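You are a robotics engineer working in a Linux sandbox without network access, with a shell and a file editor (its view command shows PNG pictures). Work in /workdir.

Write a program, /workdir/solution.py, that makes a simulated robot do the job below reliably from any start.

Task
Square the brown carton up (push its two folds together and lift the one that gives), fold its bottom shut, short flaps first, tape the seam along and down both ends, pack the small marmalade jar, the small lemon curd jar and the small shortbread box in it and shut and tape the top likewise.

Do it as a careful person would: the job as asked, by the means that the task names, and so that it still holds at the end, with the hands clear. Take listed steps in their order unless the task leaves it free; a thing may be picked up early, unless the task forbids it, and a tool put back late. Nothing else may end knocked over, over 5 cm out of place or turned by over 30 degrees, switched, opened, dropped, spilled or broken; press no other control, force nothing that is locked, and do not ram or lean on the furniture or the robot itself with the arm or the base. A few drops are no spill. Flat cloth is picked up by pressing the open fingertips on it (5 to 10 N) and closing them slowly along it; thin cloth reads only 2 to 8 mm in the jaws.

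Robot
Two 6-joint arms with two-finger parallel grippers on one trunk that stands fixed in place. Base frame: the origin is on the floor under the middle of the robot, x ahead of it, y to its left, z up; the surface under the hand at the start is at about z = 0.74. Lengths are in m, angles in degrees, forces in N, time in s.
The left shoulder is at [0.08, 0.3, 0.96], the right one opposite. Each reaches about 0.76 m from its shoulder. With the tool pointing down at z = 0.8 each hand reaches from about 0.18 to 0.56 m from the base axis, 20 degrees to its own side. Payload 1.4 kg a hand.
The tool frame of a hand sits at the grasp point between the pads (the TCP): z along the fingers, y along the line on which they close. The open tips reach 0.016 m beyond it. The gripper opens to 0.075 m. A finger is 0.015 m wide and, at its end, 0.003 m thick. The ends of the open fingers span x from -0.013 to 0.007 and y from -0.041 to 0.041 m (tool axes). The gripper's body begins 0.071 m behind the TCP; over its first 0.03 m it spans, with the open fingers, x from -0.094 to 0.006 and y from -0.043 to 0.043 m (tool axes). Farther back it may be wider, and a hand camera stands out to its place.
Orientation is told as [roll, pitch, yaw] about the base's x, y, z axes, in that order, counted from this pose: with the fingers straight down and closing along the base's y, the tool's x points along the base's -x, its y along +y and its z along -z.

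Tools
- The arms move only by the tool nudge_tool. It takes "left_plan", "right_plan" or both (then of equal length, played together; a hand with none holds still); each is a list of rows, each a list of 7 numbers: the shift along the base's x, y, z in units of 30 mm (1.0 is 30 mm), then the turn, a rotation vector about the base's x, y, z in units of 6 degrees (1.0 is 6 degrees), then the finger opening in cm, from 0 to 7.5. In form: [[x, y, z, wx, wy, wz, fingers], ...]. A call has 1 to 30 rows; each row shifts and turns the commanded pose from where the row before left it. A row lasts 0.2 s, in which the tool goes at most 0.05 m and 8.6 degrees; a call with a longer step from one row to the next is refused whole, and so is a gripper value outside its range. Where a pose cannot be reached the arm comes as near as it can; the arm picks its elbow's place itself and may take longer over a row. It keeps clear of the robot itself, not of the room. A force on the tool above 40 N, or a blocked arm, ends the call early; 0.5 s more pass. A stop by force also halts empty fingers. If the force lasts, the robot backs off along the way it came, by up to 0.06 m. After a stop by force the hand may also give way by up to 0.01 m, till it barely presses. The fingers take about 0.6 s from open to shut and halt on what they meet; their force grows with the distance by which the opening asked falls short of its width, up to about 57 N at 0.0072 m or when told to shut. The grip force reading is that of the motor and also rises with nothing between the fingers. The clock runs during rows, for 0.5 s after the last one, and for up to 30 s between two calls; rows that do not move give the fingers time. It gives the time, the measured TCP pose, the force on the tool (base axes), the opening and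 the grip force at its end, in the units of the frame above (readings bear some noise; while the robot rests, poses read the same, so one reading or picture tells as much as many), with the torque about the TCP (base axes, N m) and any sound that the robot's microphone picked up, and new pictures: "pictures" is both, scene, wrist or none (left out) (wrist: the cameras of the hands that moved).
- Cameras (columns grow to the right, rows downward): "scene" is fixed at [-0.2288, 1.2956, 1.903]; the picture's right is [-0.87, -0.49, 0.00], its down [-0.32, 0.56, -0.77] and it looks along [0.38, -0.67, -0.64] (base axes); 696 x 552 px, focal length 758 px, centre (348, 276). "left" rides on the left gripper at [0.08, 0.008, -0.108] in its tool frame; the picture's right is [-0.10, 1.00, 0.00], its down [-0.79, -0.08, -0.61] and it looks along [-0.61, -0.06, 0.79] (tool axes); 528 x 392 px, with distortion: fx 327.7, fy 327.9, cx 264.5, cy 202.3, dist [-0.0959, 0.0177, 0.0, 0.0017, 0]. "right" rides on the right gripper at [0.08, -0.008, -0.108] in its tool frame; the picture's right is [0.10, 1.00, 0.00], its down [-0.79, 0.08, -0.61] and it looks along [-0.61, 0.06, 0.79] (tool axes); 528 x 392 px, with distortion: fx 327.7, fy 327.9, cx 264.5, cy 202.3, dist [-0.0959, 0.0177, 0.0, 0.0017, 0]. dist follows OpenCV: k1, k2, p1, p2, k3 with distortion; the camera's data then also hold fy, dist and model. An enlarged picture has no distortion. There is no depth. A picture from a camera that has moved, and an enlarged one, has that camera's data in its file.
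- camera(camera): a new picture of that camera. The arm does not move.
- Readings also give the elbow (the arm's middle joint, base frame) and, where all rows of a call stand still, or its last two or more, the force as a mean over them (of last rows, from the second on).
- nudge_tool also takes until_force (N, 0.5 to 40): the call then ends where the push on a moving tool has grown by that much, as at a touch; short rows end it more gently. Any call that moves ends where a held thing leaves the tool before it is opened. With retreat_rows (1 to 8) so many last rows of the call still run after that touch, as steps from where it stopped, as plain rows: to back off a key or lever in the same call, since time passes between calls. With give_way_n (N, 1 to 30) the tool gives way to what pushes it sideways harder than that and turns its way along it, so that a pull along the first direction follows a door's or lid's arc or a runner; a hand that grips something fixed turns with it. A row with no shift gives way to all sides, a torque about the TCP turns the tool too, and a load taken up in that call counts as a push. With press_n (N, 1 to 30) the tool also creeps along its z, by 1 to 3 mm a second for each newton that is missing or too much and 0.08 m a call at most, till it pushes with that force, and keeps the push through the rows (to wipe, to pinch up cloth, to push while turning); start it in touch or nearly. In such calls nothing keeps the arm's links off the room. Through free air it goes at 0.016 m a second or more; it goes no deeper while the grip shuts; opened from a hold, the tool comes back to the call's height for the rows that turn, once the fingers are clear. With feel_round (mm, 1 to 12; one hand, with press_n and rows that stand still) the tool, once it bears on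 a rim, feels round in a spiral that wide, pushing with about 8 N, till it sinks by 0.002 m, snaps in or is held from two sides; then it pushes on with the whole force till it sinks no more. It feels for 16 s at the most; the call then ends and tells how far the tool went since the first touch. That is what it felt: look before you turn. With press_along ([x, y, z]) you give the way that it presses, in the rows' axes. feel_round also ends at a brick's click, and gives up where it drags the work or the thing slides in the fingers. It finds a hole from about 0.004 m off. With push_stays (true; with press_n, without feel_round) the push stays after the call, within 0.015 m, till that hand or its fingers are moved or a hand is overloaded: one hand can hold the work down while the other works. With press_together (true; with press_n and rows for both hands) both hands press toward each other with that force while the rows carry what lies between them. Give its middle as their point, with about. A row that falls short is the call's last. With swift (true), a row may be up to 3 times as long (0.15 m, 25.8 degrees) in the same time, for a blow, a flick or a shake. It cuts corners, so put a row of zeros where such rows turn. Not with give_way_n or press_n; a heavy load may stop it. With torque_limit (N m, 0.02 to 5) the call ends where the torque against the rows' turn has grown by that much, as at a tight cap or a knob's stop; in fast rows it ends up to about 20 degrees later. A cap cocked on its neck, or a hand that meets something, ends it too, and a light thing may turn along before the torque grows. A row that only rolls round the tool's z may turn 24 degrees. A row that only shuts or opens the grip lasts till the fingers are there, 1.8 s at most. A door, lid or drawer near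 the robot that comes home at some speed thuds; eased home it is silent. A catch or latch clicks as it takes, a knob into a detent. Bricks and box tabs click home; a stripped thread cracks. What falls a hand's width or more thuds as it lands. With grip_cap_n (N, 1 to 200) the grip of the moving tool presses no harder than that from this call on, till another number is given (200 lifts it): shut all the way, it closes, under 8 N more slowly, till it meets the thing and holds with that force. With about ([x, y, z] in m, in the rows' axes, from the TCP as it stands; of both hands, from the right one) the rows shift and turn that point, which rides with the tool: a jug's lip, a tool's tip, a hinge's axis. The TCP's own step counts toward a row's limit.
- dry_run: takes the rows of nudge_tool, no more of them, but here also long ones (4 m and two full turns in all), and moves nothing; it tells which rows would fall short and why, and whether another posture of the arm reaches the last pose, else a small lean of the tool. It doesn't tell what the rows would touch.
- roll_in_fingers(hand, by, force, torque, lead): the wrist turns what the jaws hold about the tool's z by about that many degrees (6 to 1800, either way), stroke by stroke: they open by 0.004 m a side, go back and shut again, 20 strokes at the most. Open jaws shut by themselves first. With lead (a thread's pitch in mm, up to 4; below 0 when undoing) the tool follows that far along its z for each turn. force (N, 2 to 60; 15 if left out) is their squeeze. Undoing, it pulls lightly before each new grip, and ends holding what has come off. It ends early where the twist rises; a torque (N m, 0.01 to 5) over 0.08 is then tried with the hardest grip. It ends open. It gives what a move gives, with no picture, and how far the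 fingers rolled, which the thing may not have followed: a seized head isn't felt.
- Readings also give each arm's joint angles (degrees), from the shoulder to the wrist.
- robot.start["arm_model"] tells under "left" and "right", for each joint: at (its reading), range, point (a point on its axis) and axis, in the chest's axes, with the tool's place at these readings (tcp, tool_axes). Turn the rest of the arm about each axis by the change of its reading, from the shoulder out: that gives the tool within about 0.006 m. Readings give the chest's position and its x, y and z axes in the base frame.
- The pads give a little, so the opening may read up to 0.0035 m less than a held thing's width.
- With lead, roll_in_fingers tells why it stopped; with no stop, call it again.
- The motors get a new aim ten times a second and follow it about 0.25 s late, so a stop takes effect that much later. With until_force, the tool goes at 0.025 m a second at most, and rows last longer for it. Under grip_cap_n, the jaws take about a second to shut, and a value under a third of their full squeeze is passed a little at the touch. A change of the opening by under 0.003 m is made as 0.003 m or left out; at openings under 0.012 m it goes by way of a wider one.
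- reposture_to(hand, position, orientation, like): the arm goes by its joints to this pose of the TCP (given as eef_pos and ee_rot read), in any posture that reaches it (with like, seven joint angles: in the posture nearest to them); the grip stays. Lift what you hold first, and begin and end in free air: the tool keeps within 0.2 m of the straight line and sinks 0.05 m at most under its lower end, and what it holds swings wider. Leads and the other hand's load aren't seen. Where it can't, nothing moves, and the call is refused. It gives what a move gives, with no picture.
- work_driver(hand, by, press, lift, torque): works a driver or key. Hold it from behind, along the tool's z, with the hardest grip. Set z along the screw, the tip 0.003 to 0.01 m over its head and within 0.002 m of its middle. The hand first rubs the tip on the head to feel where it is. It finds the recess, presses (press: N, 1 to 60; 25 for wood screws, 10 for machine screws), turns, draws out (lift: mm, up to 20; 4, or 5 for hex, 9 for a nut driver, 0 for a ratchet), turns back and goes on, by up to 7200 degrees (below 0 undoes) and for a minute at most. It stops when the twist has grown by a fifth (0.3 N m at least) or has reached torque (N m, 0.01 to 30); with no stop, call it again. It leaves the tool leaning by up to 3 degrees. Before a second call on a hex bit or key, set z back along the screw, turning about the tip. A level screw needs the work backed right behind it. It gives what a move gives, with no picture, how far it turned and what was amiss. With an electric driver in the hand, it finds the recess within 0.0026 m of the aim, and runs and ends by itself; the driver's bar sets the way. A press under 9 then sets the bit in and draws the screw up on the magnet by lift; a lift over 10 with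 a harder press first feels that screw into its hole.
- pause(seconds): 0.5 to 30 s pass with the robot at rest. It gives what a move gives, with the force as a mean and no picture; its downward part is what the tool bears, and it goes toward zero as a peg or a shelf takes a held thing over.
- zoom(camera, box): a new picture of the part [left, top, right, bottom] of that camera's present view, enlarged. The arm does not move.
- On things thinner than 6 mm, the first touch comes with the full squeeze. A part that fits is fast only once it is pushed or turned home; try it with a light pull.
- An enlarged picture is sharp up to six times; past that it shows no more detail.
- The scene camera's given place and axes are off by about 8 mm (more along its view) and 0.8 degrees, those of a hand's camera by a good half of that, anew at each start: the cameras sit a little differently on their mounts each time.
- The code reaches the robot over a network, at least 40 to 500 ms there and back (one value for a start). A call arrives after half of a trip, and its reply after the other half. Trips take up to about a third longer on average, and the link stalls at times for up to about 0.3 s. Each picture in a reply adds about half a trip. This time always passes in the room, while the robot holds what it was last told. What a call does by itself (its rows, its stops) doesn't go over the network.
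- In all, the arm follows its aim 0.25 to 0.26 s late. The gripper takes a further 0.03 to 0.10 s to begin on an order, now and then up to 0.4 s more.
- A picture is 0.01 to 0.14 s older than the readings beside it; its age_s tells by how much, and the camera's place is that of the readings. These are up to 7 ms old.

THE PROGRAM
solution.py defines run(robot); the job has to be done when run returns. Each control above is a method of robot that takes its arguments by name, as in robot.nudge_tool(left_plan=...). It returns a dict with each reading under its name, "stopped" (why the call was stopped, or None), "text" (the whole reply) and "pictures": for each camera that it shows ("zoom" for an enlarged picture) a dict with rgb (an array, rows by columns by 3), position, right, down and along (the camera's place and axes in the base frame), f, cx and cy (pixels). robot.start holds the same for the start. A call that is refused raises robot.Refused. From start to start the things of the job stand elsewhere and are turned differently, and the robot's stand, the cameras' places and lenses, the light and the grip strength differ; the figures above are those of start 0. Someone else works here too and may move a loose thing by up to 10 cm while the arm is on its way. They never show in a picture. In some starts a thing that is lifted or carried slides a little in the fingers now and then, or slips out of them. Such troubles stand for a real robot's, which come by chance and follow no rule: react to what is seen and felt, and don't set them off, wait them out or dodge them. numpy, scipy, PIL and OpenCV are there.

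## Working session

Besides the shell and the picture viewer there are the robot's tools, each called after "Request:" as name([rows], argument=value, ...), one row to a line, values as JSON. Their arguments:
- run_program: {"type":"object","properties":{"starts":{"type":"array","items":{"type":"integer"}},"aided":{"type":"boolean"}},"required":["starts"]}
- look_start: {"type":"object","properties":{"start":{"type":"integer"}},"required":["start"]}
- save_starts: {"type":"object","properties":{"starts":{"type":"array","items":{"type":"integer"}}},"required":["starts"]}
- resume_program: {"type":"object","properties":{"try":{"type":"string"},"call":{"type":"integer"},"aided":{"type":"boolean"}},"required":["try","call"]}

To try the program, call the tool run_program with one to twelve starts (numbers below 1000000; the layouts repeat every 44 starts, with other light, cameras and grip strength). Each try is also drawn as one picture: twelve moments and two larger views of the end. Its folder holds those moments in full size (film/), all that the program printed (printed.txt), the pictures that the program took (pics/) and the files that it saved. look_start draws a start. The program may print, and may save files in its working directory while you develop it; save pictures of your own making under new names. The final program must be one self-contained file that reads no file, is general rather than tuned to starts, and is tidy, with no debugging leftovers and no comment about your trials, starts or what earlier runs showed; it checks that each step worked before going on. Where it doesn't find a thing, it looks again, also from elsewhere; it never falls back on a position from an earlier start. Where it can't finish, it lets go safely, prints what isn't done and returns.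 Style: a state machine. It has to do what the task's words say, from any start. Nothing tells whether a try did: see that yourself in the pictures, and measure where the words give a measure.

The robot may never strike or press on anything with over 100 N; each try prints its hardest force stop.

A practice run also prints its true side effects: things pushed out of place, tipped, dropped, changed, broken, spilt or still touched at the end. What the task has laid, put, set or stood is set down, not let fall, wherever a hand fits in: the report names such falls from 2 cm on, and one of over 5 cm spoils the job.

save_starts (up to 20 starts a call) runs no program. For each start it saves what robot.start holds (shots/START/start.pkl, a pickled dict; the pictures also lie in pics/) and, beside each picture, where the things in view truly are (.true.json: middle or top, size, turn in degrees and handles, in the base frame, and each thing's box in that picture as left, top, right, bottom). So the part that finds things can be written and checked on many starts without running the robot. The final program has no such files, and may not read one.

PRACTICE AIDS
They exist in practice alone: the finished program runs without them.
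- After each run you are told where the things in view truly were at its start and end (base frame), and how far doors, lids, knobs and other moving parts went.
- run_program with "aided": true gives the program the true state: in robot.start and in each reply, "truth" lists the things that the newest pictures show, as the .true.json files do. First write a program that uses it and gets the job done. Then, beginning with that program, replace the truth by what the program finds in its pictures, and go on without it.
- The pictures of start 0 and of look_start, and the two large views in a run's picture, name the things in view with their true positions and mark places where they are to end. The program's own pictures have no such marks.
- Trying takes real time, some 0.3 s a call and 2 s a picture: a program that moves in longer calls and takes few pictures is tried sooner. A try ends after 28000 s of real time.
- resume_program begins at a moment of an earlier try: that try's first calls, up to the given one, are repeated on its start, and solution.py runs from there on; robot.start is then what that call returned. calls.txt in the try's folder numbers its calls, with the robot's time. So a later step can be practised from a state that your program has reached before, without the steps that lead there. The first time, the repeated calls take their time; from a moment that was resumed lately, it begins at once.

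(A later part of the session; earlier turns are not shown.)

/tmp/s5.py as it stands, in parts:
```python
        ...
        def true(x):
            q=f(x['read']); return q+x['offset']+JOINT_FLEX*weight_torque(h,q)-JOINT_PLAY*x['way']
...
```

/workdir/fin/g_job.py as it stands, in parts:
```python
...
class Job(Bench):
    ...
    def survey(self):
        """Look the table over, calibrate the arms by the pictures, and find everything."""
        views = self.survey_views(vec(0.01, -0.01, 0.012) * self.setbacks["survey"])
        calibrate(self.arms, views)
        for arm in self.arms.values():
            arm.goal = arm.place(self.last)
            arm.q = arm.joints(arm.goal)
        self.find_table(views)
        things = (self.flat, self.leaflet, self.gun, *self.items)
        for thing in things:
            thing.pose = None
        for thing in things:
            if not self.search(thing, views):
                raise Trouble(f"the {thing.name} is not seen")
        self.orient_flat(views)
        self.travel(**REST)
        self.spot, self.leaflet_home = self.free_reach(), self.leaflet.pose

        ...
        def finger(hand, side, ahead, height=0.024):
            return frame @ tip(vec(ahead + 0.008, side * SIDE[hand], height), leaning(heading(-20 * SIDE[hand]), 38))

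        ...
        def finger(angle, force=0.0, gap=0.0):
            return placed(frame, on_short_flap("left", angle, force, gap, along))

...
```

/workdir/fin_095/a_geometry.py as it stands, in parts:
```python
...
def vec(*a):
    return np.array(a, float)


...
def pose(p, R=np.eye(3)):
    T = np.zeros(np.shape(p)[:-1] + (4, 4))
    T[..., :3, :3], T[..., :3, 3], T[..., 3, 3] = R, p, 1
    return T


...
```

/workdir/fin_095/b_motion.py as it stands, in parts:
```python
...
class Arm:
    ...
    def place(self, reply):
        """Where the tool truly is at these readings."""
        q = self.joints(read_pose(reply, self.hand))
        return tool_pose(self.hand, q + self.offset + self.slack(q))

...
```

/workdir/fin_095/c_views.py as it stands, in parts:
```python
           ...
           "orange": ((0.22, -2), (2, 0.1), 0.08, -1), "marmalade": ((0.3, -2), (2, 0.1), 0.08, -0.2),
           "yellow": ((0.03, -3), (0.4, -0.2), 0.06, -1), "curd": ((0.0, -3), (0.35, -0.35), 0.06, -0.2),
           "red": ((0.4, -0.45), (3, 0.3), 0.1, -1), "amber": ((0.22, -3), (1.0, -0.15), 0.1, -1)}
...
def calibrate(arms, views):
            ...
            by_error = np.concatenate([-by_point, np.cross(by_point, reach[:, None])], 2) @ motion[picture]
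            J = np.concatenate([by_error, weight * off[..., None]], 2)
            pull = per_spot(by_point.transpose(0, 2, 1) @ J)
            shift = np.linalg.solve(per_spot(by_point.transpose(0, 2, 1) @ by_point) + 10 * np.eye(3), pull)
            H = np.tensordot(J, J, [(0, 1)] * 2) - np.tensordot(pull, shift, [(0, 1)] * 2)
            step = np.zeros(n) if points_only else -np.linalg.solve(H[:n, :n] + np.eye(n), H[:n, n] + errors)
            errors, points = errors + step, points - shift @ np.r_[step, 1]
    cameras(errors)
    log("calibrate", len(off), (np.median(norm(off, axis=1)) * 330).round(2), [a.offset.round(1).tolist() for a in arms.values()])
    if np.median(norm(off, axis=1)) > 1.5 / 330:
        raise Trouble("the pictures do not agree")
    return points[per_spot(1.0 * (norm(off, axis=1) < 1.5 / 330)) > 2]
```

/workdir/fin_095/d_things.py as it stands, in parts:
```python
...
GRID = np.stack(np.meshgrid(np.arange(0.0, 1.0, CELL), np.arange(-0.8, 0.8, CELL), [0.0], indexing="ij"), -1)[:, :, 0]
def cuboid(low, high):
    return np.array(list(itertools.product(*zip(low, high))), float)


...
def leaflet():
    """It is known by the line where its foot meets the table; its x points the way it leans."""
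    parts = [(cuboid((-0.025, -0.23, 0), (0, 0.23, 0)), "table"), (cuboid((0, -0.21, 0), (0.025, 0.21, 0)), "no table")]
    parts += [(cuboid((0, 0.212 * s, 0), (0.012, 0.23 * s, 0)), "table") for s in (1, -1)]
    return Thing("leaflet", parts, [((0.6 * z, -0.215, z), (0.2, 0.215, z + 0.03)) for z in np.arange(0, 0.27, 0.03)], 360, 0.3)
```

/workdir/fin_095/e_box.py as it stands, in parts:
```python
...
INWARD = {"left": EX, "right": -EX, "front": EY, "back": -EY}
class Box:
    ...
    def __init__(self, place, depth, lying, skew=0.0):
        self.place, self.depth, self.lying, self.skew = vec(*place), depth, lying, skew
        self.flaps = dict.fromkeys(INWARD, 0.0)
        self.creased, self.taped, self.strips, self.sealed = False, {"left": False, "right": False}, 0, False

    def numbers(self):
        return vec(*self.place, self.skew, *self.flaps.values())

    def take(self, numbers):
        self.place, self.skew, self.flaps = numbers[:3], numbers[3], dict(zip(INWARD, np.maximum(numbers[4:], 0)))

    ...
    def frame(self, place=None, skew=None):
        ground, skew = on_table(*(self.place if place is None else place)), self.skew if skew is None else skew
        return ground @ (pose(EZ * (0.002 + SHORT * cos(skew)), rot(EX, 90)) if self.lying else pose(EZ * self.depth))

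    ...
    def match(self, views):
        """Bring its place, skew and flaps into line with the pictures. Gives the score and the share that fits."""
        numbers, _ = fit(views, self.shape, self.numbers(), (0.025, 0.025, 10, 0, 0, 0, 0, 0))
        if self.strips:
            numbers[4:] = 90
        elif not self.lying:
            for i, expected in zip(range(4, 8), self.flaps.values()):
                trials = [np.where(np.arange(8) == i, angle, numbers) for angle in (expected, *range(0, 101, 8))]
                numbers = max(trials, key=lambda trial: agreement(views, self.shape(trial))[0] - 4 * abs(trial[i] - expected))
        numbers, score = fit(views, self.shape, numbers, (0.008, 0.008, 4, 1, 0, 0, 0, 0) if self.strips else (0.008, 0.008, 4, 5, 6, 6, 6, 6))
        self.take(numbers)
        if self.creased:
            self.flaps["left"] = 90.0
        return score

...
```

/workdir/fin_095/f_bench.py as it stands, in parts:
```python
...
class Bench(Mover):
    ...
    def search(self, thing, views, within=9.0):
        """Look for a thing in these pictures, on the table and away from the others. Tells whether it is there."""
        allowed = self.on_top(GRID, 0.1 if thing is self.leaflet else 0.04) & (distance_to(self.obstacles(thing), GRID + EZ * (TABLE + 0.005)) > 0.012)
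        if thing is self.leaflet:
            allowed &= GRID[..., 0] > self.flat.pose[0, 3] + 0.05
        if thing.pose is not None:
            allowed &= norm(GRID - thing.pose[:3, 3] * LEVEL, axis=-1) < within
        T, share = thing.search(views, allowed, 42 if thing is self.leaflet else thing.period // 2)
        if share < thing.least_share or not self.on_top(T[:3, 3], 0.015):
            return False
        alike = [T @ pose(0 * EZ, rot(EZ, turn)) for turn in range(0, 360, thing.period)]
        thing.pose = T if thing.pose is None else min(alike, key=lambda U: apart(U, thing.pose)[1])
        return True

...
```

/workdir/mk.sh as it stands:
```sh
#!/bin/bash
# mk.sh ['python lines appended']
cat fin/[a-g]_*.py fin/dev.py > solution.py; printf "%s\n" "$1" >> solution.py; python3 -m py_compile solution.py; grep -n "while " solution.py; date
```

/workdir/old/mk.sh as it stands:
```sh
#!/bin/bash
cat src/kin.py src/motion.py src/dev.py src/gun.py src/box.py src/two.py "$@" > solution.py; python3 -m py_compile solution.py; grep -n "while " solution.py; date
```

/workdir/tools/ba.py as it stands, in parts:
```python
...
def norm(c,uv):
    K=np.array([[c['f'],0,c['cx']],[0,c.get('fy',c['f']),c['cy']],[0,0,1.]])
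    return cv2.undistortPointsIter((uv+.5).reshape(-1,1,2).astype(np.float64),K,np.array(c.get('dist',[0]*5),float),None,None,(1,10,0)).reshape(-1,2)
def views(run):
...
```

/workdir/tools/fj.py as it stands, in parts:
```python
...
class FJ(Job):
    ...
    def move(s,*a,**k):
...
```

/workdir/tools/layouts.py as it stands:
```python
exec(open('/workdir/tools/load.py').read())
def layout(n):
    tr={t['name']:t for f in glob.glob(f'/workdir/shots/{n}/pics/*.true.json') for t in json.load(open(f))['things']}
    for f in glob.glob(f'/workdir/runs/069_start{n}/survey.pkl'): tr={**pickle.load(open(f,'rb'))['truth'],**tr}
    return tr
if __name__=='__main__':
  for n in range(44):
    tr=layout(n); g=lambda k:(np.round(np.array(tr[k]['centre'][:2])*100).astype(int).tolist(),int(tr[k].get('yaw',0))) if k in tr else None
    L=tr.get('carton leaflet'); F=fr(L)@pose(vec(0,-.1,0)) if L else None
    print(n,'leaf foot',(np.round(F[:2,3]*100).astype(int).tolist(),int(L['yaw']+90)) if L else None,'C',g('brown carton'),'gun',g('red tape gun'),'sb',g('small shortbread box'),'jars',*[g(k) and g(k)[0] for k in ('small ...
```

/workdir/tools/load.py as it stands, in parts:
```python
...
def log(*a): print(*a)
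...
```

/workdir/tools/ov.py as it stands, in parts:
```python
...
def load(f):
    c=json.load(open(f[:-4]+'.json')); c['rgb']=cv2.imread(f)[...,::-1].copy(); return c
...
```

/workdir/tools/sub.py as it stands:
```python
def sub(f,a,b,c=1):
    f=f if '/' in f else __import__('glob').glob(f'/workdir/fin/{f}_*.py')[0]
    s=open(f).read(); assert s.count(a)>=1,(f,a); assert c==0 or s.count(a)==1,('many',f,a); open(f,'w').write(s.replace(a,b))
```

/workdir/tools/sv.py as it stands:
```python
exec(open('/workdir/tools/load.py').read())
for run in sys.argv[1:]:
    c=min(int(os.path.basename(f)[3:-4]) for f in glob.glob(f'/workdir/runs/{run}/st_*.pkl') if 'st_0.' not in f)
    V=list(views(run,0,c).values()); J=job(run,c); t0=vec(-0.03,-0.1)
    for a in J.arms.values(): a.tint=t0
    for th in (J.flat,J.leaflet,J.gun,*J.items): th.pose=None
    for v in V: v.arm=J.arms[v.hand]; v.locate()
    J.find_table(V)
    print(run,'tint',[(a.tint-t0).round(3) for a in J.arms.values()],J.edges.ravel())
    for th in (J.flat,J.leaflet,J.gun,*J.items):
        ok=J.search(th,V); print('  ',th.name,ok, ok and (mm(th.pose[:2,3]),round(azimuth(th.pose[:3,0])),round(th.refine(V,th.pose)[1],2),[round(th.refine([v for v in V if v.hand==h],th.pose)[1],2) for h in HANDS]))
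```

```bash
cd /workdir; cp -r fin fin_097; python3 - <<'E'
exec(open('/workdir/tools/sub.py').read())
sub('d','''    parts = [(cuboid((-0.025, -0.23, 0), (0, 0.23, 0)), "table"), (cuboid((0, -0.21, 0), (0.025, 0.21, 0)), "no table")]
''','''    parts = [(cuboid((-0.025, -0.23, 0), (0, 0.23, 0)), "table"), (cuboid((0, -0.21, 0), (0.025, 0.21, 0)), "no table"),
             (cuboid((0.05, -0.19, 0.08), (0.09, 0.19, 0.08)), "no table")]
''')
sub('c','''"yellow": ((0.03, -3), (0.4, -0.2), 0.06, -1), "curd": ((0.0, -3), (0.35, -0.35), 0.06, -0.2),''','''"yellow": ((0.03, -3), (0.35, -0.08), 0.05, -1), "curd": ((0.0, -3), (0.35, -0.35), 0.06, -0.1),''')
sub('g','things = (self.flat, self.leaflet, self.gun, *self.items)','things = (self.flat, self.leaflet, self.gun, *self.items[::-1])')
sub('c','''    log("calibrate", len(off), (np.median(norm(off, axis=1)) * 330).round(2), [a.offset.round(1).tolist() for a in arms.values()])
''','')
E
sed -n 109,160p fin/c_views.py; cat tools/load.py; python3 -c "
import pickle; d=pickle.load(open('/tmp/surveys.pkl','rb')); print(d)"; grep -n "Box(" fin/*.py; grep -n "\.match(" fin/*.py; sed -n 130,160p fin/f_bench.py
```

```text
def calibrate(arms, views):
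    """Find the joints' zero errors and the cameras' mounting errors that make all the pictures agree. Gives the spots' places."""
    picture, spot, rays = shared_spots(views)
    read, n = [view.q for view in views], 24 + 6 * len(views)

    def cameras(errors):
        """The cameras' poses with these errors (in units of their spread), and how each error shifts and turns them."""
        motion = np.zeros((len(views), 6, n))
        for k, view in enumerate(views):
            arm, own = view.arm, np.arange(6) + 12 * HANDS.index(view.arm.hand)
            mount, scatter = errors[own + 6] * MOUNT_SPREAD, np.arange(6) + 24 + 6 * k
            arm.offset, arm.mount_error = ZERO_ERROR + ZERO_SPREAD @ errors[own], pose(mount[:3], from_rotvec(mount[3:]))
            view.q = read[k] + JOINT_SCATTER * errors[scatter]
            view.locate()
            _, points, axes = arm_frames(arm.hand, view.q + arm.offset)
            by_joint = np.radians(np.vstack([np.cross(axes, view.pose[:3, 3] - points).T, axes.T]))
            by_mount = np.kron(np.diag([1, math.radians(1)]), view.pose[:3, :3])
            motion[k][:, np.r_[own, own + 6, scatter]] = np.hstack([by_joint @ ZERO_SPREAD, by_mount * MOUNT_SPREAD, by_joint * JOINT_SCATTER])
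        return np.array([view.pose for view in views]), motion

    def per_spot(values):
        return (coo_matrix((np.ones(len(spot)), (spot, np.arange(len(spot))))) @ values.reshape(len(spot), -1)).reshape(-1, *values.shape[1:])

    errors = np.zeros(n)
    for tolerance in np.array([30, 15, 8, 4, 2, 1.5, 1, 1, 1]) / 330:
        C, motion = cameras(errors)
        R, eye = C[picture, :3, :3], C[picture, :3, 3]
        if tolerance > 1.9 / 330:
            along = (R @ rays[..., None]) / norm(rays, axis=1)[:, None, None]
            across = np.eye(3) * 1.00001 - along @ along.transpose(0, 2, 1)
            points = np.linalg.solve(per_spot(across), per_spot(across @ eye[..., None] + 1e-5 * along))[..., 0]
        for points_only in (True, False):
            reach = points[spot] - eye
            p = (reach[:, None] @ R)[:, 0]
            z = np.maximum(p[:, 2:], 0.05)
            off = p[:, :2] / z - rays[:, :2]
            weight = ((p[:, 2] > 0.05) / np.hypot(tolerance, norm(off, axis=1)))[:, None, None]
            by_point = weight * (R[..., :2] - R[..., 2:] * (p[:, :2] / z)[:, None]).transpose(0, 2, 1) / z[..., None]
            by_error = np.concatenate([-by_point, np.cross(by_point, reach[:, None])], 2) @ motion[picture]
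            J = np.concatenate([by_error, weight * off[..., None]], 2)
            pull = per_spot(by_point.transpose(0, 2, 1) @ J)
            shift = np.linalg.solve(per_spot(by_point.transpose(0, 2, 1) @ by_point) + 10 * np.eye(3), pull)
            H = np.tensordot(J, J, [(0, 1)] * 2) - np.tensordot(pull, shift, [(0, 1)] * 2)
            step = np.zeros(n) if points_only else -np.linalg.solve(H[:n, :n] + np.eye(n), H[:n, n] + errors)
            errors, points = errors + step, points - shift @ np.r_[step, 1]
    cameras(errors)
    if np.median(norm(off, axis=1)) > 1.5 / 330:
        raise Trouble("the pictures do not agree")
    return points[per_spot(1.0 * (norm(off, axis=1) < 1.5 / 330)) > 2]
import glob,pickle,sys,os,time,json
src=''.join(open(f).read() for f in sorted(glob.glob('/workdir/fin/[a-z]_*.py')))
exec(compile(src,'fin','exec'),globals())
np.set_printoptions(precision=3,suppress=True,linewidth=200); cv2.setNumThreads(1)
def log(*a): print(*a)
def mm(v): return np.round(np.asarray(v)*1000).astype(int)
sys.path.insert(0,'/workdir/tools')
from mont import mont
def survey(n,run='069',cal=True):
    d=glob.glob(f'/workdir/runs/{run}_start{n}')[0]; D=pickle.load(open(d+'/survey.pkl','rb')); start=pickle.load(open(f'/workdir/shots/{n}/start.pkl','rb'))
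    arms={h:Arm(h,start) for h in HANDS}; V=[]
    fs=sorted(f for f in glob.glob(d+'/pics/*.png') if '/000_' not in f)
    V+=[View(arms[h],arms[OTHER[h]],start['pictures'][h]) for h in HANDS]
    for k in range(0,len(D['data']),2):
        for h,way,c in D['data'][k:k+2]: arms[h].way=way; arms[h].q=arms[h].joints(camera_pose(c)@inv(arms[h].mount))
        for (h,way,c),f in zip(D['data'][k:k+2],fs[k:k+2]):
            assert h in f; V.append(View(arms[h],arms[OTHER[h]],dict(c,rgb=cv2.imread(f)[...,::-1].copy())))
    pts=None
    if cal:
        f=f'/tmp/cal{run}_{n}.pkl'
        if cal=='new' or not os.path.exists(f):
            pts=calibrate(arms,V); pickle.dump((pts,[v.q for v in V],{h:(a.offset,a.mount_error) for h,a in arms.items()}),open(f,'wb'))
        pts,qs,c=pickle.load(open(f,'rb'))
        for h in HANDS: arms[h].offset,arms[h].mount_error=c[h]
        for v,q in zip(V,qs): v.q=q; v.locate()
    return arms,V,D['truth'],pts
def fr(t): return on_table(*t['centre'][:2],t.get('yaw',0))
def tint(arms,V):
    for a in arms.values():
        P=GRID[60:120,80:240]+EZ*TABLE
        H=np.vstack([v.sample(v.hues(),P)[v.sample(v.free,P)>0] for v in V if v.arm is a]); a.tint=a.tint+np.median(H[np.abs(H).max(1)<.15],0)
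def true_poses(tr,n):
    c=tr.get('brown carton') or [t for f in glob.glob(f'/workdir/shots/{n}/pics/*.true.json') for t in json.load(open(f))['things'] if t['name']=='brown carton']
    if isinstance(c,list): c=c[0] if c else None
    a,b=np.array(tr['brown carton left wall']['centre']),np.array(tr['brown carton back wall']['centre']); u=unit((b-a)*LEVEL)
    C=(a+b)/2+u*.015
    return {'carton':on_table(C[0],C[1],azimuth(u)),'gun':fr(tr['red tape gun']),'short':fr(tr['small shortbread box']),'marm':fr(tr['small marmalade jar']),'lemon':fr(tr['small lemon curd jar'])}
def draw(v,parts):
    im=v.rgb.copy()
    for c,_ in parts: cv2.polylines(im,[outline(v.project(c))],True,(0,255,255),1,cv2.LINE_AA,shift=3)
    return im
import types
_m=types.ModuleType('sol'); sys.modules['sol']=_m
for _c in (Arm,Thing,Box,View): setattr(_m,_c.__name__,_c)
def views(run,lo=0,hi=9999):
    """the Views of a dev run, by call number"""
    d=f'/workdir/runs/{run}'; S=pickle.load(open(d+'/shots.pkl','rb')); fs=sorted((f for f in glob.glob(d+'/pics/*.png') if '/000_' not in f and 'zoom' not in f and 'scene' not in f),key=lambda f:int(os.path.basename(f).split('_')[0]))[-len(S):]
    out={}
    for (n,h,P,K,q,free,tint_),f in zip(S,fs):
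        if not lo<=n<=hi: continue
        assert h in f; v=View.__new__(View); v.rgb=cv2.undistort(cv2.imread(f)[...,::-1].copy(),K,np.array([-0.0959,0.0177,0,0.0017,0]) if 0 else np.array(_dist(f),float))
        v.pose,v.lens,v.q,v.maps,v.n,v.hand=P,K,q,{},n,h; v.free=np.unpackbits(free).reshape(v.rgb.shape[:2]); v.arm=types.SimpleNamespace(tint=tint_,hand=h); out[n]=v
    return out
def _dist(f):
    j=json.load(open(f[:-4]+'.json')); return j.get('dist') or j['camera']['dist']
def job(run,call):
    class R: Refused=KeyError
    r=R(); r.start=pickle.load(open('/workdir/shots/1/start.pkl','rb')); J=Job(r); J.__dict__.update(pickle.load(open(f'/workdir/runs/{run}/st_{call}.pkl','rb'))); return J
def boxat(run,call): return pickle.load(open(f'/workdir/runs/{run}/box_{call}.pkl','rb'))
def show(ims,cols=3,scale=.85): mont([cv2.resize(i,None,fx=scale,fy=scale) for i in ims],cols,'/workdir/view/m.png')
def flatten(v,T,xs=(-.16,.16),ys=(-.08,.08),res=.0007):
    """the top of a box with frame T, ends folded out, as seen in view v"""
    X,Y=np.meshgrid(np.arange(*xs,res),np.arange(ys[1],ys[0],-res)); e=LONG+.003
    P=np.stack([np.clip(X,-e,e),Y,.002-np.maximum(np.abs(X)-e,0)],-1)
    return cv2.remap(v.rgb,np.float32(v.project(apply(T,P))),None,cv2.INTER_CUBIC)
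def plot(X,title,xr,yr,w=660,h=200):
    im=np.full((h,w,3),255,np.uint8); f=lambda x,y:(int((x-xr[0])/(xr[1]-xr[0])*w),int((yr[1]-y)/(yr[1]-yr[0])*h))
    for y in np.linspace(*yr,5): cv2.line(im,f(xr[0],y),f(xr[1],y),(200,200,200))
    for x in range(0,int(xr[1]),100): cv2.line(im,f(x,yr[0]),f(x,yr[1]),(220,220,220))
    for k,c in zip(range(1,X.shape[1]),((255,0,0),(0,160,0),(0,0,255),(200,0,200),(0,180,180),(0,0,0))):
        for a,b in zip(X,X[1:]): cv2.line(im,f(a[0],a[k]),f(b[0],b[k]),c,1,cv2.LINE_AA)
    cv2.putText(im,title,(5,15),0,.5,(0,0,0),1); return im
{1: ('073_start1', 31), 10: ('074_start10', 31), 6: ('073_start6', 31), 8: ('071_start8', 31), 20: ('074_start20', 31), 34: ('083_start34', 31), 4: ('074_start4', 31), 14: ('077_start14', 31), 29: ('077_start29', 31), 36: ('083_start36', 31), 22: ('083_start22', 31), 42: ('083_start42', 31), 49: ('089_start49', 32), 55: ('089_start55', 31), 63: ('089_start63', 31), 75: ('089_start75', 31), 51: ('094_start51', 32), 60: ('094_start60', 31), 65: ('094_start65', 31), 69: ('094_start69', 31), 100: ('095_start100', 32), 113: ('095_start113', 31), 83: ('095_start83', 32), 92: ('095_start92', 31)}
fin/g_job.py:274:        self.box = Box((*apply(frame, (-0.057, -0.0455, 0))[:2], self.flat_place()[2]), TALL, True, 10)
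fin/g_job.py:603:        taped, self.box = box, Box((*apply(on_table(*end), -0.0125 * EY)[:2], end[2]), LOW, True)
fin/dev.py:43:            if r["stopped"] or "reach" in r["text"] or "short" in r["text"] or "body" in r["text"]: log("   TEXT", " | ".join(l for l in r["text"].split("\n") if not re.match(r"(left_|right_|chest|clock)", l))[:600])
fin/f_bench.py:135:        score = box.match(views)
fin/f_bench.py:138:            near, found = (box.match(views), box.lying, box.numbers()), []
fin/f_bench.py:144:            score = box.match(views)
fin/g_job.py:605:        if taped.match(views)[0] > agreement(views, self.box.shape(self.box.numbers()))[0]:
fin/g_job.py:663:            if share > 0.6 and agreement(views, [(apply(T, self.flat.parts[0][0]), "card")])[0] > self.box.match(views)[0]:
    def see_box(self):
        """Find the squared carton with the free hands' cameras; where it is not as expected, try other places and postures."""
        box, hands = self.box, self.free_hands()
        expected = box.numbers()
        views = self.look(box.middle(), hands)
        score = box.match(views)
        if score[1] < 0.75 or norm(box.place[:2] - expected[:2]) > 0.04:
            views += self.look(box.middle(), hands, (60, 33))
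            near, found = (box.match(views), box.lying, box.numbers()), []
            for box.lying, turn in itertools.product((box.lying, not box.lying), range(0, 360, 45)):
                numbers, score = fit(views, box.shape, expected + turn * np.eye(8)[2], (0.04, 0.04, 15, 0, 0, 0, 0, 0))
                found.append((score[0] * (1 - abs(wrap(numbers[2] - expected[2])) / 6000), box.lying, numbers))
            _, box.lying, numbers = max(found, key=lambda entry: entry[0])
            box.take(numbers)
            score = box.match(views)
            if score[0] < 1.03 * near[0][0]:
                score, box.lying, numbers = near
                box.take(numbers)
        if score[1] < 0.6:
            box.take(expected)
            raise Trouble("the carton is not seen")
        return views

    # Taking and setting down

    def free_places(self, thing, blocks, turns, cost):
        """Poses in which the thing lies on the table clear of the blocks, the cheapest first."""
        x, y, turn = (a.ravel() for a in np.meshgrid(np.arange(0.2, 0.7, 0.02), np.arange(-0.1, 0.64, 0.02) * SIDE[thing.hand], turns))
        places = pose(np.column_stack([x, y, x * 0 + TABLE]), rot(EZ, turn))
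        centres = thing.balls[:, :3] @ places[:, :3, :3].transpose(0, 2, 1) + places[:, None, :3, 3]
        fits = (self.on_top(centres, 0.03) & (centres[..., 0] > 0.21)).all(1)
```

```bash
cd /workdir; sed -n 1,117p fin/g_job.py
```

```text
# ---------------------------------------------------------------- the job

REST = {h: pose(vec(0.27, 0.40 * SIDE[h], 0.97), leaning(heading(20 * SIDE[h]), 0)) for h in HANDS}
FOLDING_TURN, TAPING_TURN = -85.0, -70.0
LEAST_ROOM, MOST_LEAFLET_SHIFT = 0.505, 0.037
TRIES_PER_STATE, MOST_STRIPS, MOST_STEPS = 5, 4, 130


class Job(Bench):
    """A state machine. Each state does one step and checks it; `next_state` picks the following one from what is then known."""

    def __init__(self, robot):
        super().__init__(robot)
        self.setbacks = collections.Counter()
        self.spot = self.gun_home = self.leaflet_home = self.pinch_frame = None
        self.unsure, self.slipped = False, []

    def run(self):
        for _ in range(MOST_STEPS):
            state = self.next_state()
            if state is None:
                break
            try:
                state()
                self.setbacks[state.__name__] = 0
            except (Trouble, self.robot.Refused) as trouble:
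                print(f"{state.__name__}: {trouble}")
                self.setbacks[state.__name__] += 1
                keep_seam = state == self.take_gun or (state == self.tape and self.holding["left"] == "seam" and self.setbacks["tape"] % 2)
                self.let_go(["right"] if keep_seam else HANDS)
                if self.setbacks[state.__name__] >= TRIES_PER_STATE:
                    break
        self.let_go()
        print("Not done: " + "; ".join(self.undone()) if self.undone() else "Done.")

    def next_state(self):
        box = self.box
        if self.spot is None:
            return self.survey
        if self.slipped:
            return self.find_slipped
        if self.unsure:
            return self.take_stock
        if box is None:
            if any(map(self.in_the_way, self.items)) or not self.gun_is_ready():
                return self.make_room
            if self.spot < LEAST_ROOM and self.leaflet_shift() < MOST_LEAFLET_SHIFT - 0.009:
                return self.push_leaflet
            return self.square_up if self.near(self.flat_place(), self.squaring_place(), 0.025, 7) else self.drag_flat
        if box.lying:
            return self.stand_up
        if box.depth == LOW and len(self.packed) < len(self.items):
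            return self.pack if self.near(box.place, self.folding_place(), 0.04, 15) else self.bring_back
        if box.sealed:
            if box.depth == LOW:
                return None if self.gun_is_home() else self.return_gun
            return self.roll_over if self.near(box.place, self.steering_goal(), 0.025, 11) else self.steer
        if all(box.taped.values()):
            return self.inspect_seam
        if self.holding["right"] is self.gun:
            return self.tape
        if self.holding["left"] == "seam":
            return self.take_gun
        if min(box.flaps["front"], box.flaps["back"]) > 75:
            return self.take_gun if self.near(box.place, self.steering_goal(), 0.025, 10) else self.steer
        if not box.creased:
            return self.fold_left if box.flaps["left"] < 35 else self.crease_left
        return self.fold_long if self.holding["left"] == "flap" else self.fold_right

    def undone(self):
        box = self.box
        bottom, taped = box is not None and box.depth == LOW, box is not None and box.sealed
        steps = [("square the carton up", box is not None), ("shut and tape the bottom", bottom or taped)]
        steps += [(f"pack the {thing.name}", thing in self.packed) for thing in self.items]
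        steps += [("shut and tape the top", bottom and taped), ("put the tape gun back", self.gun_is_home())]
        return [step for step, done in steps if not done]

    # Where the work is done. All of it moves nearer where the leaflet stands close.

    def near(self, place, goal, distance, angle):
        return norm(place[:2] - goal[:2]) < distance and abs(wrap(place[2] - goal[2])) < angle

    def flat_place(self):
        return vec(*self.flat.pose[:2, 3], azimuth(self.flat.pose[:3, 0]))

    def squaring_place(self):
        return vec(min(0.415, self.spot - 0.135), 0.0, -90)

    def folding_place(self):
        return vec(min(0.37, self.spot - 0.11), 0.0, FOLDING_TURN)

    def taping_place(self):
        return vec(min(0.385, self.spot - 0.118), -0.05, TAPING_TURN)

    def steering_goal(self):
        return vec(min(0.38, self.spot - 0.11), 0.0, -92) if self.box.sealed else self.taping_place()

    def work_zone(self):
        """The part of the table that the carton and the hands need."""
        x = self.folding_place()[0]
        blocks = [block(on_table(x, 0), (-0.3, -0.26, -0.1), (0.18, 0.31, 0.3))]
        if self.box is None:
            now, goal = self.flat_place(), self.squaring_place()
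            for share in np.linspace(0, 1, 9):
                blocks.append(block(on_table(*(now + share * wrap(goal - now))), (-0.2, -0.14, -0.1), (0.2, 0.14, 0.3)))
        return blocks

    def in_the_way(self, thing):
        return (distance_to(self.work_zone(), apply(thing.pose, thing.balls[:, :3])) - thing.balls[:, 3]).min() < 0

    def gun_is_home(self):
        return self.gun_home is None or (apart(self.gun.pose, self.gun_home)[0] < 0.035 and apart(self.gun.pose, self.gun_home)[1] < 20)

    # Getting ready
```

```bash
cd /workdir; grep -n "def fold_left" -A32 fin/g_job.py; grep -n "def roll_over" -A42 fin/g_job.py; grep -n "def stand_up" -A32 fin/g_job.py
```

```text
346:    def fold_left(self):
347-        """With the right hand holding the back flap, fold the left one in. A push far from the held wall would only shear the tube."""
348-        box = self.box
349-        if not self.holding["right"]:
350-            self.hold_back_flap()
351-            if box.depth == TALL:
352-                self.plant()
353-            else:
354-                self.lean_out("right")
355-            self.see_box()
356-        frame = box.back_frame()
357-        along = (0.05 if box.depth == TALL else 0.035) + (0, -0.005, 0.005, -0.01, 0)[self.setbacks["fold_left"]]
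358-
359-        def finger(angle, force=0.0, gap=0.0):
360-            return placed(frame, on_short_flap("left", angle, force, gap, along))
361-
362-        self.travel(grip=0, settle=0.002, left=finger(0, gap=0.02)[0])
363-        box.place, box.skew = vec(*frame[:2, 3], box.place[2]), 0.0
364-        self.move(step=0.01, left=[finger(angle, min(4, angle / 5)) for angle in (0, 15, 30, 45, 60, 75, 90, 100)])
365-        self.move(left=[finger(75, gap=0.01), shifted(finger(50, gap=0.02)[0], frame[:3, :3] @ vec(-0.06, 0, 0.02))])
366-        box.flaps["left"] = 53.0
367-        self.unpinch("right")
368-        self.see_box()
369-        if box.flaps["left"] < 35:
370-            raise Trouble("the left flap has not folded")
371-
372-    def crease_left(self):
373-        """Squeeze the left flap right round against its wall, so that it springs back no further than level."""
374-        box, frame = self.box, self.box.frame()
375-        first = min(box.flaps["left"] - 3, 60)
376-        above, _, opening = creasing(first, aside=EZ * 0.03)
377-        self.travel(grip=opening, settle=0.003, left=frame @ above)
378-        self.move(step=0.012, left=placed(frame, [creasing(first), creasing(70, 2), *(creasing(angle, 3) for angle in (90, 105, 120, 135))]))
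589:    def roll_over(self):
590-        """Clamp the carton between both hands and roll it away onto its back wall."""
591-        box = self.box
592-        end = vec(min(0.41, self.spot - 0.105), 0, box.place[2])
593-
594-        def stations(hand, angle, cramp, gap=0.0, back=0.0, force=0.0):
595-            foot = on_table(*(box.place + (end - box.place) * angle / 90))
596-            return placed(foot, (on_end_corner(hand, angle, gap, back, cramp), SIDE[hand] * EX * force))
597-
598-        cramp = self.cramp(lambda amount: [(h, stations(h, 0, amount, 0.016, 0.008)[0]) for h in HANDS])
599-        self.travel(grip=6, settle=0.004, **{h: stations(h, 0, cramp, 0.016, 0.008)[0] for h in HANDS})
600-        self.move(step=0.01, rest=1, loose=True, **{h: [stations(h, 0, cramp, force=push) for push in (0, 8)] for h in HANDS})
601-        self.move(step=0.015, deg=5, loose=True, **{h: [stations(h, angle, cramp, force=8) for angle in (10, 22, 35, 45, 60, 75, 90)] for h in HANDS})
602-        self.move(step=0.02, deg=8, loose=True, **{h: [stations(h, 90, cramp, *off) for off in ((0.002, 0), (0.012, 0.012), (0.025, 0.05))] for h in HANDS})
603-        taped, self.box = box, Box((*apply(on_table(*end), -0.0125 * EY)[:2], end[2]), LOW, True)
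604-        views = self.see_box()
605-        if taped.match(views)[0] > agreement(views, self.box.shape(self.box.numbers()))[0]:
606-            self.box = taped
607-            raise Trouble("the carton has not rolled over")
608-
609-    # Packing
610-
611-    def packing_grip(self, thing):
612-        return item_grip(thing, 0 if thing.period > 90 else 10)
613-
614-    def plans_to_free(self, thing):
615-        """Ways to get at an item: fetch it nearer, or move its neighbours away."""
616-        yield self.plan_item(thing, [], True)
617-        blocks = grown(thing.blocks(), 0.06)
618-        for other in sorted(self.loose_things(), key=lambda t: apart(t.pose, thing.pose)[0]):
619-            if other is self.gun and distance_to(blocks, apply(other.pose, other.balls[:, :3])).min() < 0.04:
620-                yield self.plan_gun([TAPING_GRIP], TAPING_GRIP, blocks + self.work_zone())
621-            elif other in self.items and other is not thing:
622-                yield self.plan_item(other, blocks)
623-
624-    def pack(self):
625-        """Put the next item in, first fetching it nearer if it cannot be taken with the fingers upright."""
626-        box, thing = self.box, next(t for t in self.items if t not in self.packed)
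627-        hand, grip = thing.hand, self.packing_grip(thing)
628-        ways = self.takes(thing, [grip])
629-        if not ways:
630-            return self.shift(self.plans_to_free(thing))
631-        self.lift(thing, *ways[0])
277:    def stand_up(self):
278-        """Take the lying carton by its upper flap and stand it on the table, that end up."""
279-        box = self.box
280-        along, slant, tilts = ((0.045, 42, ((28, 0.02, 22), (26, 0, 20), (17, 0, 13), (8, 0, 6), (0, 0, 0))) if box.depth == TALL else
281-                               (0.03, 25, ((52, 0.012, 42), (40, 0.008, 30), (36, 0, 27), (24, 0, 18), (12, 0, 9), (0, 0, 0))))
282-        frame = box.back_frame()
283-
284-        def reaching(cramp, off=vec(0.01, -0.005, 0.048)):
285-            return frame @ shifted(pinching(along, 0.045, slant, -22 - 8 * cramp), off - EY * (0.003 + 0.004 * cramp))
286-
287-        cramp = self.cramp(lambda amount: [("right", reaching(amount))])
288-        T = reaching(cramp, 0 * EZ)
289-        self.travel(grip=6, settle=0.003, right=reaching(cramp))
290-        self.move(step=0.015, right=T)
291-        self.pinch("right")
292-        box.lying, box.place = False, self.folding_place()
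293-        goal = box.frame()
294-        edge = apply(goal, (0, -SHORT, -box.depth))
295-        path = [shifted(turned(goal, edge, goal[:3, 0], tilt), EZ * height) @ pinching(along, 0.045, slant, own - tilt) for tilt, height, own in tilts]
296-        lifted = [shifted(T, EZ * 0.03)] + [pose(T[:3, 3] + EZ * 0.1, frame[:3, :3] @ pinching(along, 0, slant, -48)[:3, :3])] * (box.depth == TALL)
297-        self.move(step=0.02, right=lifted + path[:-4])
298-        self.move(step=0.012, right=path[-4:])
299-        self.settle(["right"], 0.003, 1)
300-        if box.depth == TALL:
301-            self.plant()
302-        else:
303-            self.move(right=(self.goal("right"), -EZ * 4))
304-            self.unpinch("right")
305-        self.see_box()
306-
307-    # Folding the flaps
308-
309-    def pinch(self, hand):
```

```bash
cd /workdir; sed -i 's/for th in (J.flat,J.leaflet,J.gun,\*J.items):$/for th in (J.flat,J.leaflet,J.gun,*J.items[::-1]):/' tools/sv.py; (timeout 280 python3 tools/sv.py 095_start83 094_start51 095_start100 089_start49 095_start113 095_start92 094_start60 > /tmp/sv1.txt 2>&1 &  timeout 280 python3 tools/sv.py 089_start55 089_start63 089_start75 094_start65 094_start69 083_start34 083_start22 > /tmp/sv2.txt 2>&1; wait); cat /tmp/sv1.txt /tmp/sv2.txt | sed 's/np.float64//g; s/array//g' | cut -c1-130
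```

```text
095_start83 tint [([ 0.061, -0.014]), ([-0.006,  0.023])] [ 0.25  -0.59   0.97   0.695]
   carton True (([408,  78]), -79, 0.92, [0.96, 0.9])
   leaflet True (([575, 464]), -12, 0.45, [0.42, 0.58])
   tape gun True (([ 530, -347]), 28, 0.83, [0.78, 0.84])
   marmalade jar True (([ 698, -102]), 0, 0.36, [0.39, 0.36])
   lemon curd jar True (([662,  -6]), 0, 0.28, [0.29, 0.25])
   shortbread box True (([ 391, -169]), -12, 0.44, [0.75, 0.45])
094_start51 tint [([-0.011,  0.041]), ([-0.006,  0.044])] [ 0.25  -0.635  0.935  0.64 ]
   carton True (([476,  31]), 81, 0.89, [0.91, 0.89])
   leaflet True (([679, 158]), -14, 0.67, [0.73, 0.56])
   tape gun True (([ 554, -405]), 14, 0.81, [0.81, 0.8])
   marmalade jar True (([419, 273]), 0, 0.82, [0.84, 0.61])
   lemon curd jar True (([423, 377]), 0, 0.65, [0.79, 0.37])
   shortbread box True (([ 445, -218]), -28, 0.74, [0.77, 0.65])
095_start100 tint [([-0.087,  0.019]), ([ 0.015, -0.031])] [ 0.2  -0.58  0.88  0.68]
   carton True (([376, 119]), 80, 0.92, [0.93, 0.92])
   leaflet True (([634, -42]), 13, 0.9, [0.94, 0.88])
   tape gun True (([ 506, -357]), 19, 0.79, [0.81, 0.81])
   marmalade jar True (([415, 424]), 0, 0.69, [0.76, 0.49])
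   lemon curd jar True (([689, 318]), 0, 0.3, [0.33, 0.14])
   shortbread box True (([ 442, -201]), 1, 0.54, [0.77, 0.5])
089_start49 tint [([-0.223,  0.125]), ([-0.039,  0.041])] [ 0.25 -0.67  0.93  0.58]
   carton True (([388, -37]), 72, 0.89, [0.88, 0.91])
   leaflet True (([704,  18]), -8, 0.8, [0.82, 0.86])
   tape gun True (([ 580, -451]), 0, 0.63, [0.61, 0.64])
   marmalade jar True (([417, 288]), 0, 0.48, [0.57, 0.23])
   lemon curd jar True (([609, 205]), 0, 0.51, [0.51, 0.25])
   shortbread box True (([ 534, -324]), 7, 0.71, [0.67, 0.73])
095_start113 tint [([-0.042,  0.03 ]), ([-0.061,  0.06 ])] [ 0.205 -0.725  0.885  0.535]
   carton True (([ 408, -103]), -88, 0.94, [0.94, 0.93])
   leaflet True (([670, -94]), 1, 0.76, [0.69, 0.84])
   tape gun True (([ 412, -476]), 11, 0.81, [0.83, 0.82])
   marmalade jar True (([585,  64]), 0, 0.7, [0.71, 0.54])
   lemon curd jar True (([492, 152]), 0, 0.46, [0.46, 0.54])
   shortbread box True (([ 357, -328]), 10, 0.63, [0.59, 0.68])
095_start92 tint [([-0.015,  0.017]), ([-0.024,  0.035])] [ 0.2   -0.59   0.895  0.7  ]
   carton True (([390,  92]), 58, 0.92, [0.96, 0.92])
   leaflet True (([678,  71]), -3, 0.76, [0.78, 0.86])
   tape gun True (([ 414, -362]), 9, 0.88, [0.87, 0.86])
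   marmalade jar True (([590, 252]), 0, 0.73, [0.75, 0.63])
   lemon curd jar True (([445, 417]), 0, 0.62, [0.72, 0.46])
   shortbread box True (([ 331, -199]), -20, 0.57, [0.79, 0.55])
094_start60 tint [([ 0.002, -0.001]), ([-0.008, -0.009])] [ 0.205 -0.595  0.87   0.665]
   carton True (([423,  18]), -77, 0.92, [0.91, 0.9])
   leaflet True (([593,  58]), -2, 0.57, [0.66, 0.6])
   tape gun True (([ 397, -337]), 7, 0.81, [0.71, 0.85])
   marmalade jar True (([511, 257]), 0, 0.65, [0.75, 0.4])
   lemon curd jar True (([326, 311]), 0, 0.55, [0.65, 0.52])
   shortbread box True (([ 471, -190]), 16, 0.51, [0.59, 0.59])
089_start55 tint [([-0.051,  0.075]), ([-0.003,  0.073])] [ 0.205 -0.585  0.89   0.68 ]
   carton True (([433,  73]), -54, 0.8, [0.92, 0.84])
   leaflet True (([679,  37]), 2, 0.87, [0.91, 0.86])
   tape gun True (([ 398, -353]), 6, 0.85, [0.8, 0.87])
   marmalade jar True (([346, 339]), 0, 0.68, [0.74, 0.58])
   lemon curd jar True (([449, 311]), 0, 0.4, [0.53, 0.28])
   shortbread box True (([ 413, -201]), 4, 0.75, [0.8, 0.57])
089_start63 tint [([ 0.01 , -0.021]), ([ 0.01 , -0.006])] [ 0.14 -0.64  0.83  0.64]
   carton True (([365,  81]), 79, 0.94, [0.96, 0.9])
   leaflet True (([601, -33]), -2, 0.9, [0.89, 0.91])
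   tape gun True (([ 429, -365]), 9, 0.89, [0.87, 0.85])
   marmalade jar True (([222, 247]), 0, 0.81, [0.0, 0.81])
   lemon curd jar True (([414, 386]), 0, 0.81, [0.83, 0.75])
   shortbread box True (([ 255, -132]), 30, 0.58, [0.59, 0.6])
089_start75 tint [([-0.065,  0.055]), ([-0.074,  0.058])] [ 0.12  -0.745  0.79   0.545]
   carton True (([ 345, -118]), -93, 0.96, [0.96, 0.97])
   leaflet True (([509,  -3]), 11, 0.83, [0.85, 0.82])
   tape gun True (([ 342, -517]), 10, 0.84, [0.67, 0.9])
   marmalade jar True (([391, 183]), 0, 0.72, [0.83, 0.65])
   lemon curd jar True (([297, 233]), 0, 0.84, [0.85, 0.81])
   shortbread box True (([ 350, -353]), -1, 0.8, [0.65, 0.87])
094_start65 tint [([-0.018, -0.023]), ([-0.017, -0.037])] [ 0.195 -0.535  0.86   0.725]
   carton True (([456, 106]), 85, 0.89, [0.94, 0.9])
   leaflet True (([628, 194]), -7, 0.87, [0.88, 0.87])
   tape gun True (([ 464, -270]), 8, 0.84, [0.65, 0.85])
   marmalade jar True (([310, 394]), 0, 0.77, [0.83, 0.67])
   lemon curd jar True (([421, 384]), 0, 0.51, [0.63, 0.29])
   shortbread box True (([ 454, -139]), -2, 0.71, [0.72, 0.7])
094_start69 tint [([-0.038,  0.057]), ([-0.076,  0.062])] [ 0.2   -0.725  0.89   0.535]
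   carton True (([ 408, -101]), -88, 0.93, [0.93, 0.91])
   leaflet True (([670, -92]), 1, 0.75, [0.68, 0.8])
   tape gun True (([ 412, -477]), 10, 0.84, [0.82, 0.85])
   marmalade jar True (([586,  63]), 0, 0.71, [0.75, 0.54])
   lemon curd jar True (([492, 152]), 0, 0.46, [0.46, 0.54])
   shortbread box True (([ 357, -330]), 10, 0.75, [0.68, 0.78])
083_start34 tint [([-0.013,  0.037]), ([-0.04 ,  0.022])] [ 0.105 -0.545  0.775  0.735]
   carton True (([306, 186]), -78, 0.94, [0.98, 0.91])
   leaflet True (([540,  61]), -7, 0.94, [0.93, 0.94])
   tape gun True (([ 357, -319]), 7, 0.86, [0.86, 0.87])
   marmalade jar True (([442, 394]), 0, 0.35, [0.37, 0.29])
   lemon curd jar True (([263, 428]), 0, 0.86, [0.88, 0.8])
   shortbread box True (([280, -61]), -94, 0.56, [0.44, 0.66])
083_start22 tint [([ 0.031, -0.   ]), ([-0.008,  0.014])] [ 0.135 -0.73   0.77   0.545]
   carton True (([ 270, -111]), -73, 0.94, [0.95, 0.93])
   leaflet True (([472,   3]), -4, 0.74, [0.73, 0.78])
   tape gun True (([ 288, -529]), 8, 0.8, [0.74, 0.82])
   marmalade jar True (([354, 292]), 0, 0.68, [0.71, 0.58])
   lemon curd jar True (([225, 155]), 0, 0.45, [0.66, 0.41])
   shortbread box True (([ 388, -356]), 41, 0.77, [0.67, 0.8])
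```

```bash
cd /workdir; python3 - <<'E'
exec(open('/workdir/tools/sub.py').read())
sub('f','allowed &= GRID[..., 0] > self.flat.pose[0, 3] + 0.05','allowed &= (GRID[..., 0] > self.flat.pose[0, 3] + 0.05) & (np.abs(GRID[..., 1] - self.flat.pose[1, 3]) < 0.25)')
sub('e','''        self.creased, self.taped, self.strips, self.sealed = False, {"left": False, "right": False}, 0, False''','''        self.begun, self.creased, self.taped, self.strips, self.sealed = False, False, {"left": False, "right": False}, 0, False''')
sub('e','''        self.place, self.skew, self.flaps = numbers[:3], numbers[3], dict(zip(INWARD, np.maximum(numbers[4:], 0)))''','''        self.place, self.skew = numbers[:3], numbers[3]
        self.flaps = dict(zip(INWARD, np.clip(numbers[4:], 0, 180 if self.begun else 15)))''')
sub('e','''        elif not self.lying:
            for i, expected''','''        elif self.begun and not self.lying:
            for i, expected''')
sub('g','''        box.place, box.skew = vec(*frame[:2, 3], box.place[2]), 0.0
        self.move(step=0.01, left=[finger(angle, min(4''','''        box.place, box.skew, box.begun = vec(*frame[:2, 3], box.place[2]), 0.0, True
        self.move(step=0.01, left=[finger(angle, min(4''')
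E
grep -n "flaps\[\|\.flaps =\|flaps.update" fin/[f-g]*.py; python3 - <<'E'
import json,glob
for n in (34,7,39,51,83):
    seen={}
    for f in glob.glob(f'/workdir/shots/{n}/pics/*.true.json'):
        for t in json.load(open(f))['things']:
            if 'jar' in t['name'] or 'leaf' in t['name'] or 'short' in t['name']: seen[t['name']]=(t.get('centre'),t.get('yaw'))
    print(n,seen)
E
(timeout 280 python3 tools/sv.py 095_start83 > /tmp/sv1.txt 2>&1 & timeout 200 python3 tools/fj.py 25 > /tmp/fj.txt 2>&1; wait); sed 's/np.float64//g; s/array//g' /tmp/sv1.txt; tail -12 /tmp/fj.txt | cut -c1-200
```

```text
fin/g_job.py:66:        if min(box.flaps["front"], box.flaps["back"]) > 75:
fin/g_job.py:69:            return self.fold_left if box.flaps["left"] < 35 else self.crease_left
fin/g_job.py:334:        T = box.back_frame() @ pinching(0.045, 0.045, 42, box.flaps["back"])
fin/g_job.py:338:        box.place, box.flaps["back"] = self.folding_place(), 0.0
fin/g_job.py:366:        box.flaps["left"] = 53.0
fin/g_job.py:369:        if box.flaps["left"] < 35:
fin/g_job.py:375:        first = min(box.flaps["left"] - 3, 60)
fin/g_job.py:381:        box.flaps["left"] = 90.0
fin/g_job.py:383:        if box.flaps["left"] < 75:
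fin/g_job.py:390:        frame, first = box.back_frame(), box.flaps["back"] if box.flaps["back"] > 12 else 0.0
fin/g_job.py:399:        if box.flaps["right"] < 75 or first < 25:
fin/g_job.py:405:            box.flaps["back"] = 0.0
fin/g_job.py:407:            seen, first = box.frame(), max(0.0, box.flaps["right"] - 10)
fin/g_job.py:412:        box.place, box.flaps["back"], box.flaps["right"] = self.taping_place(), 40.0, 88.0
fin/g_job.py:417:        if box.flaps["right"] < 60 or box.flaps["back"] < 20:
fin/g_job.py:428:        along, across, first = frame[:3, 0], frame[:3, 1], max(0.0, self.box.flaps["front"] - 8)
fin/g_job.py:459:        box.flaps.update(front=90.0, back=25.0)
fin/g_job.py:473:        box.flaps["back"], self.holding["left"] = 90.0, "seam"
fin/g_job.py:475:        if min(box.flaps["front"], box.flaps["back"]) < 70:
34 {'small marmalade jar': ([0.447, 0.391, 0.771], -84.0), 'small lemon curd jar': ([0.269, 0.426, 0.771], 154.0), 'small shortbread box': ([0.285, -0.059, 0.76], 86.0), 'carton leaflet': ([0.638, 0.051, 0.873], -97.0)}
7 {'small marmalade jar': ([0.422, 0.268, 0.771], 118.0), 'small lemon curd jar': ([0.428, 0.371, 0.771], 71.0), 'small shortbread box': ([0.447, -0.22, 0.76], 152.0)}
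39 {'small marmalade jar': ([0.564, 0.276, 0.771], -147.0), 'small lemon curd jar': ([0.572, 0.383, 0.771], -107.0), 'small shortbread box': ([0.393, -0.169, 0.76], 167.0)}
51 {}
83 {}
095_start83 tint [([ 0.061, -0.014]), ([-0.006,  0.023])] [ 0.25  -0.59   0.97   0.695]
   carton True (([408,  78]), -79, 0.92, [0.96, 0.9])
   leaflet True (([638,  45]), -4, 0.49, [0.52, 0.51])
   tape gun True (([ 530, -347]), 28, 0.83, [0.78, 0.84])
   marmalade jar True (([559, 279]), 0, 0.42, [0.39, 0.56])
   lemon curd jar True (([567, 387]), 0, 0.23, [0.13, 0.26])
   shortbread box True (([ 391, -169]), -12, 0.44, [0.75, 0.45])
== start 25
Done.
25 spot 0.67 t 890 calls 370 pics 97 cpu 19 
```

```bash
cd /workdir; ./mk.sh 'LIMIT=3000'; tail -5 solution.py; cp -r fin fin_098
```

```text
888:    It is TALL while it stands on its unfolded top flaps and LOW once its bottom is shut. Lying, it has its back wall uppermost.
1814:        """Lay a strip up the right end and along the seam while the left hand holds the carton, and cut it beyond the left end."""
def _touch_up(b, v):
    was = b.numbers(); _tu(b, v); log("  TOUCH", np.round((b.numbers() - was) * [1000, 1000, 1, 1, 1, 1, 1, 1]))
Box.touch_up = _touch_up
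Box.creased = True
LIMIT=3000
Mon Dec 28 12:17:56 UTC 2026
```

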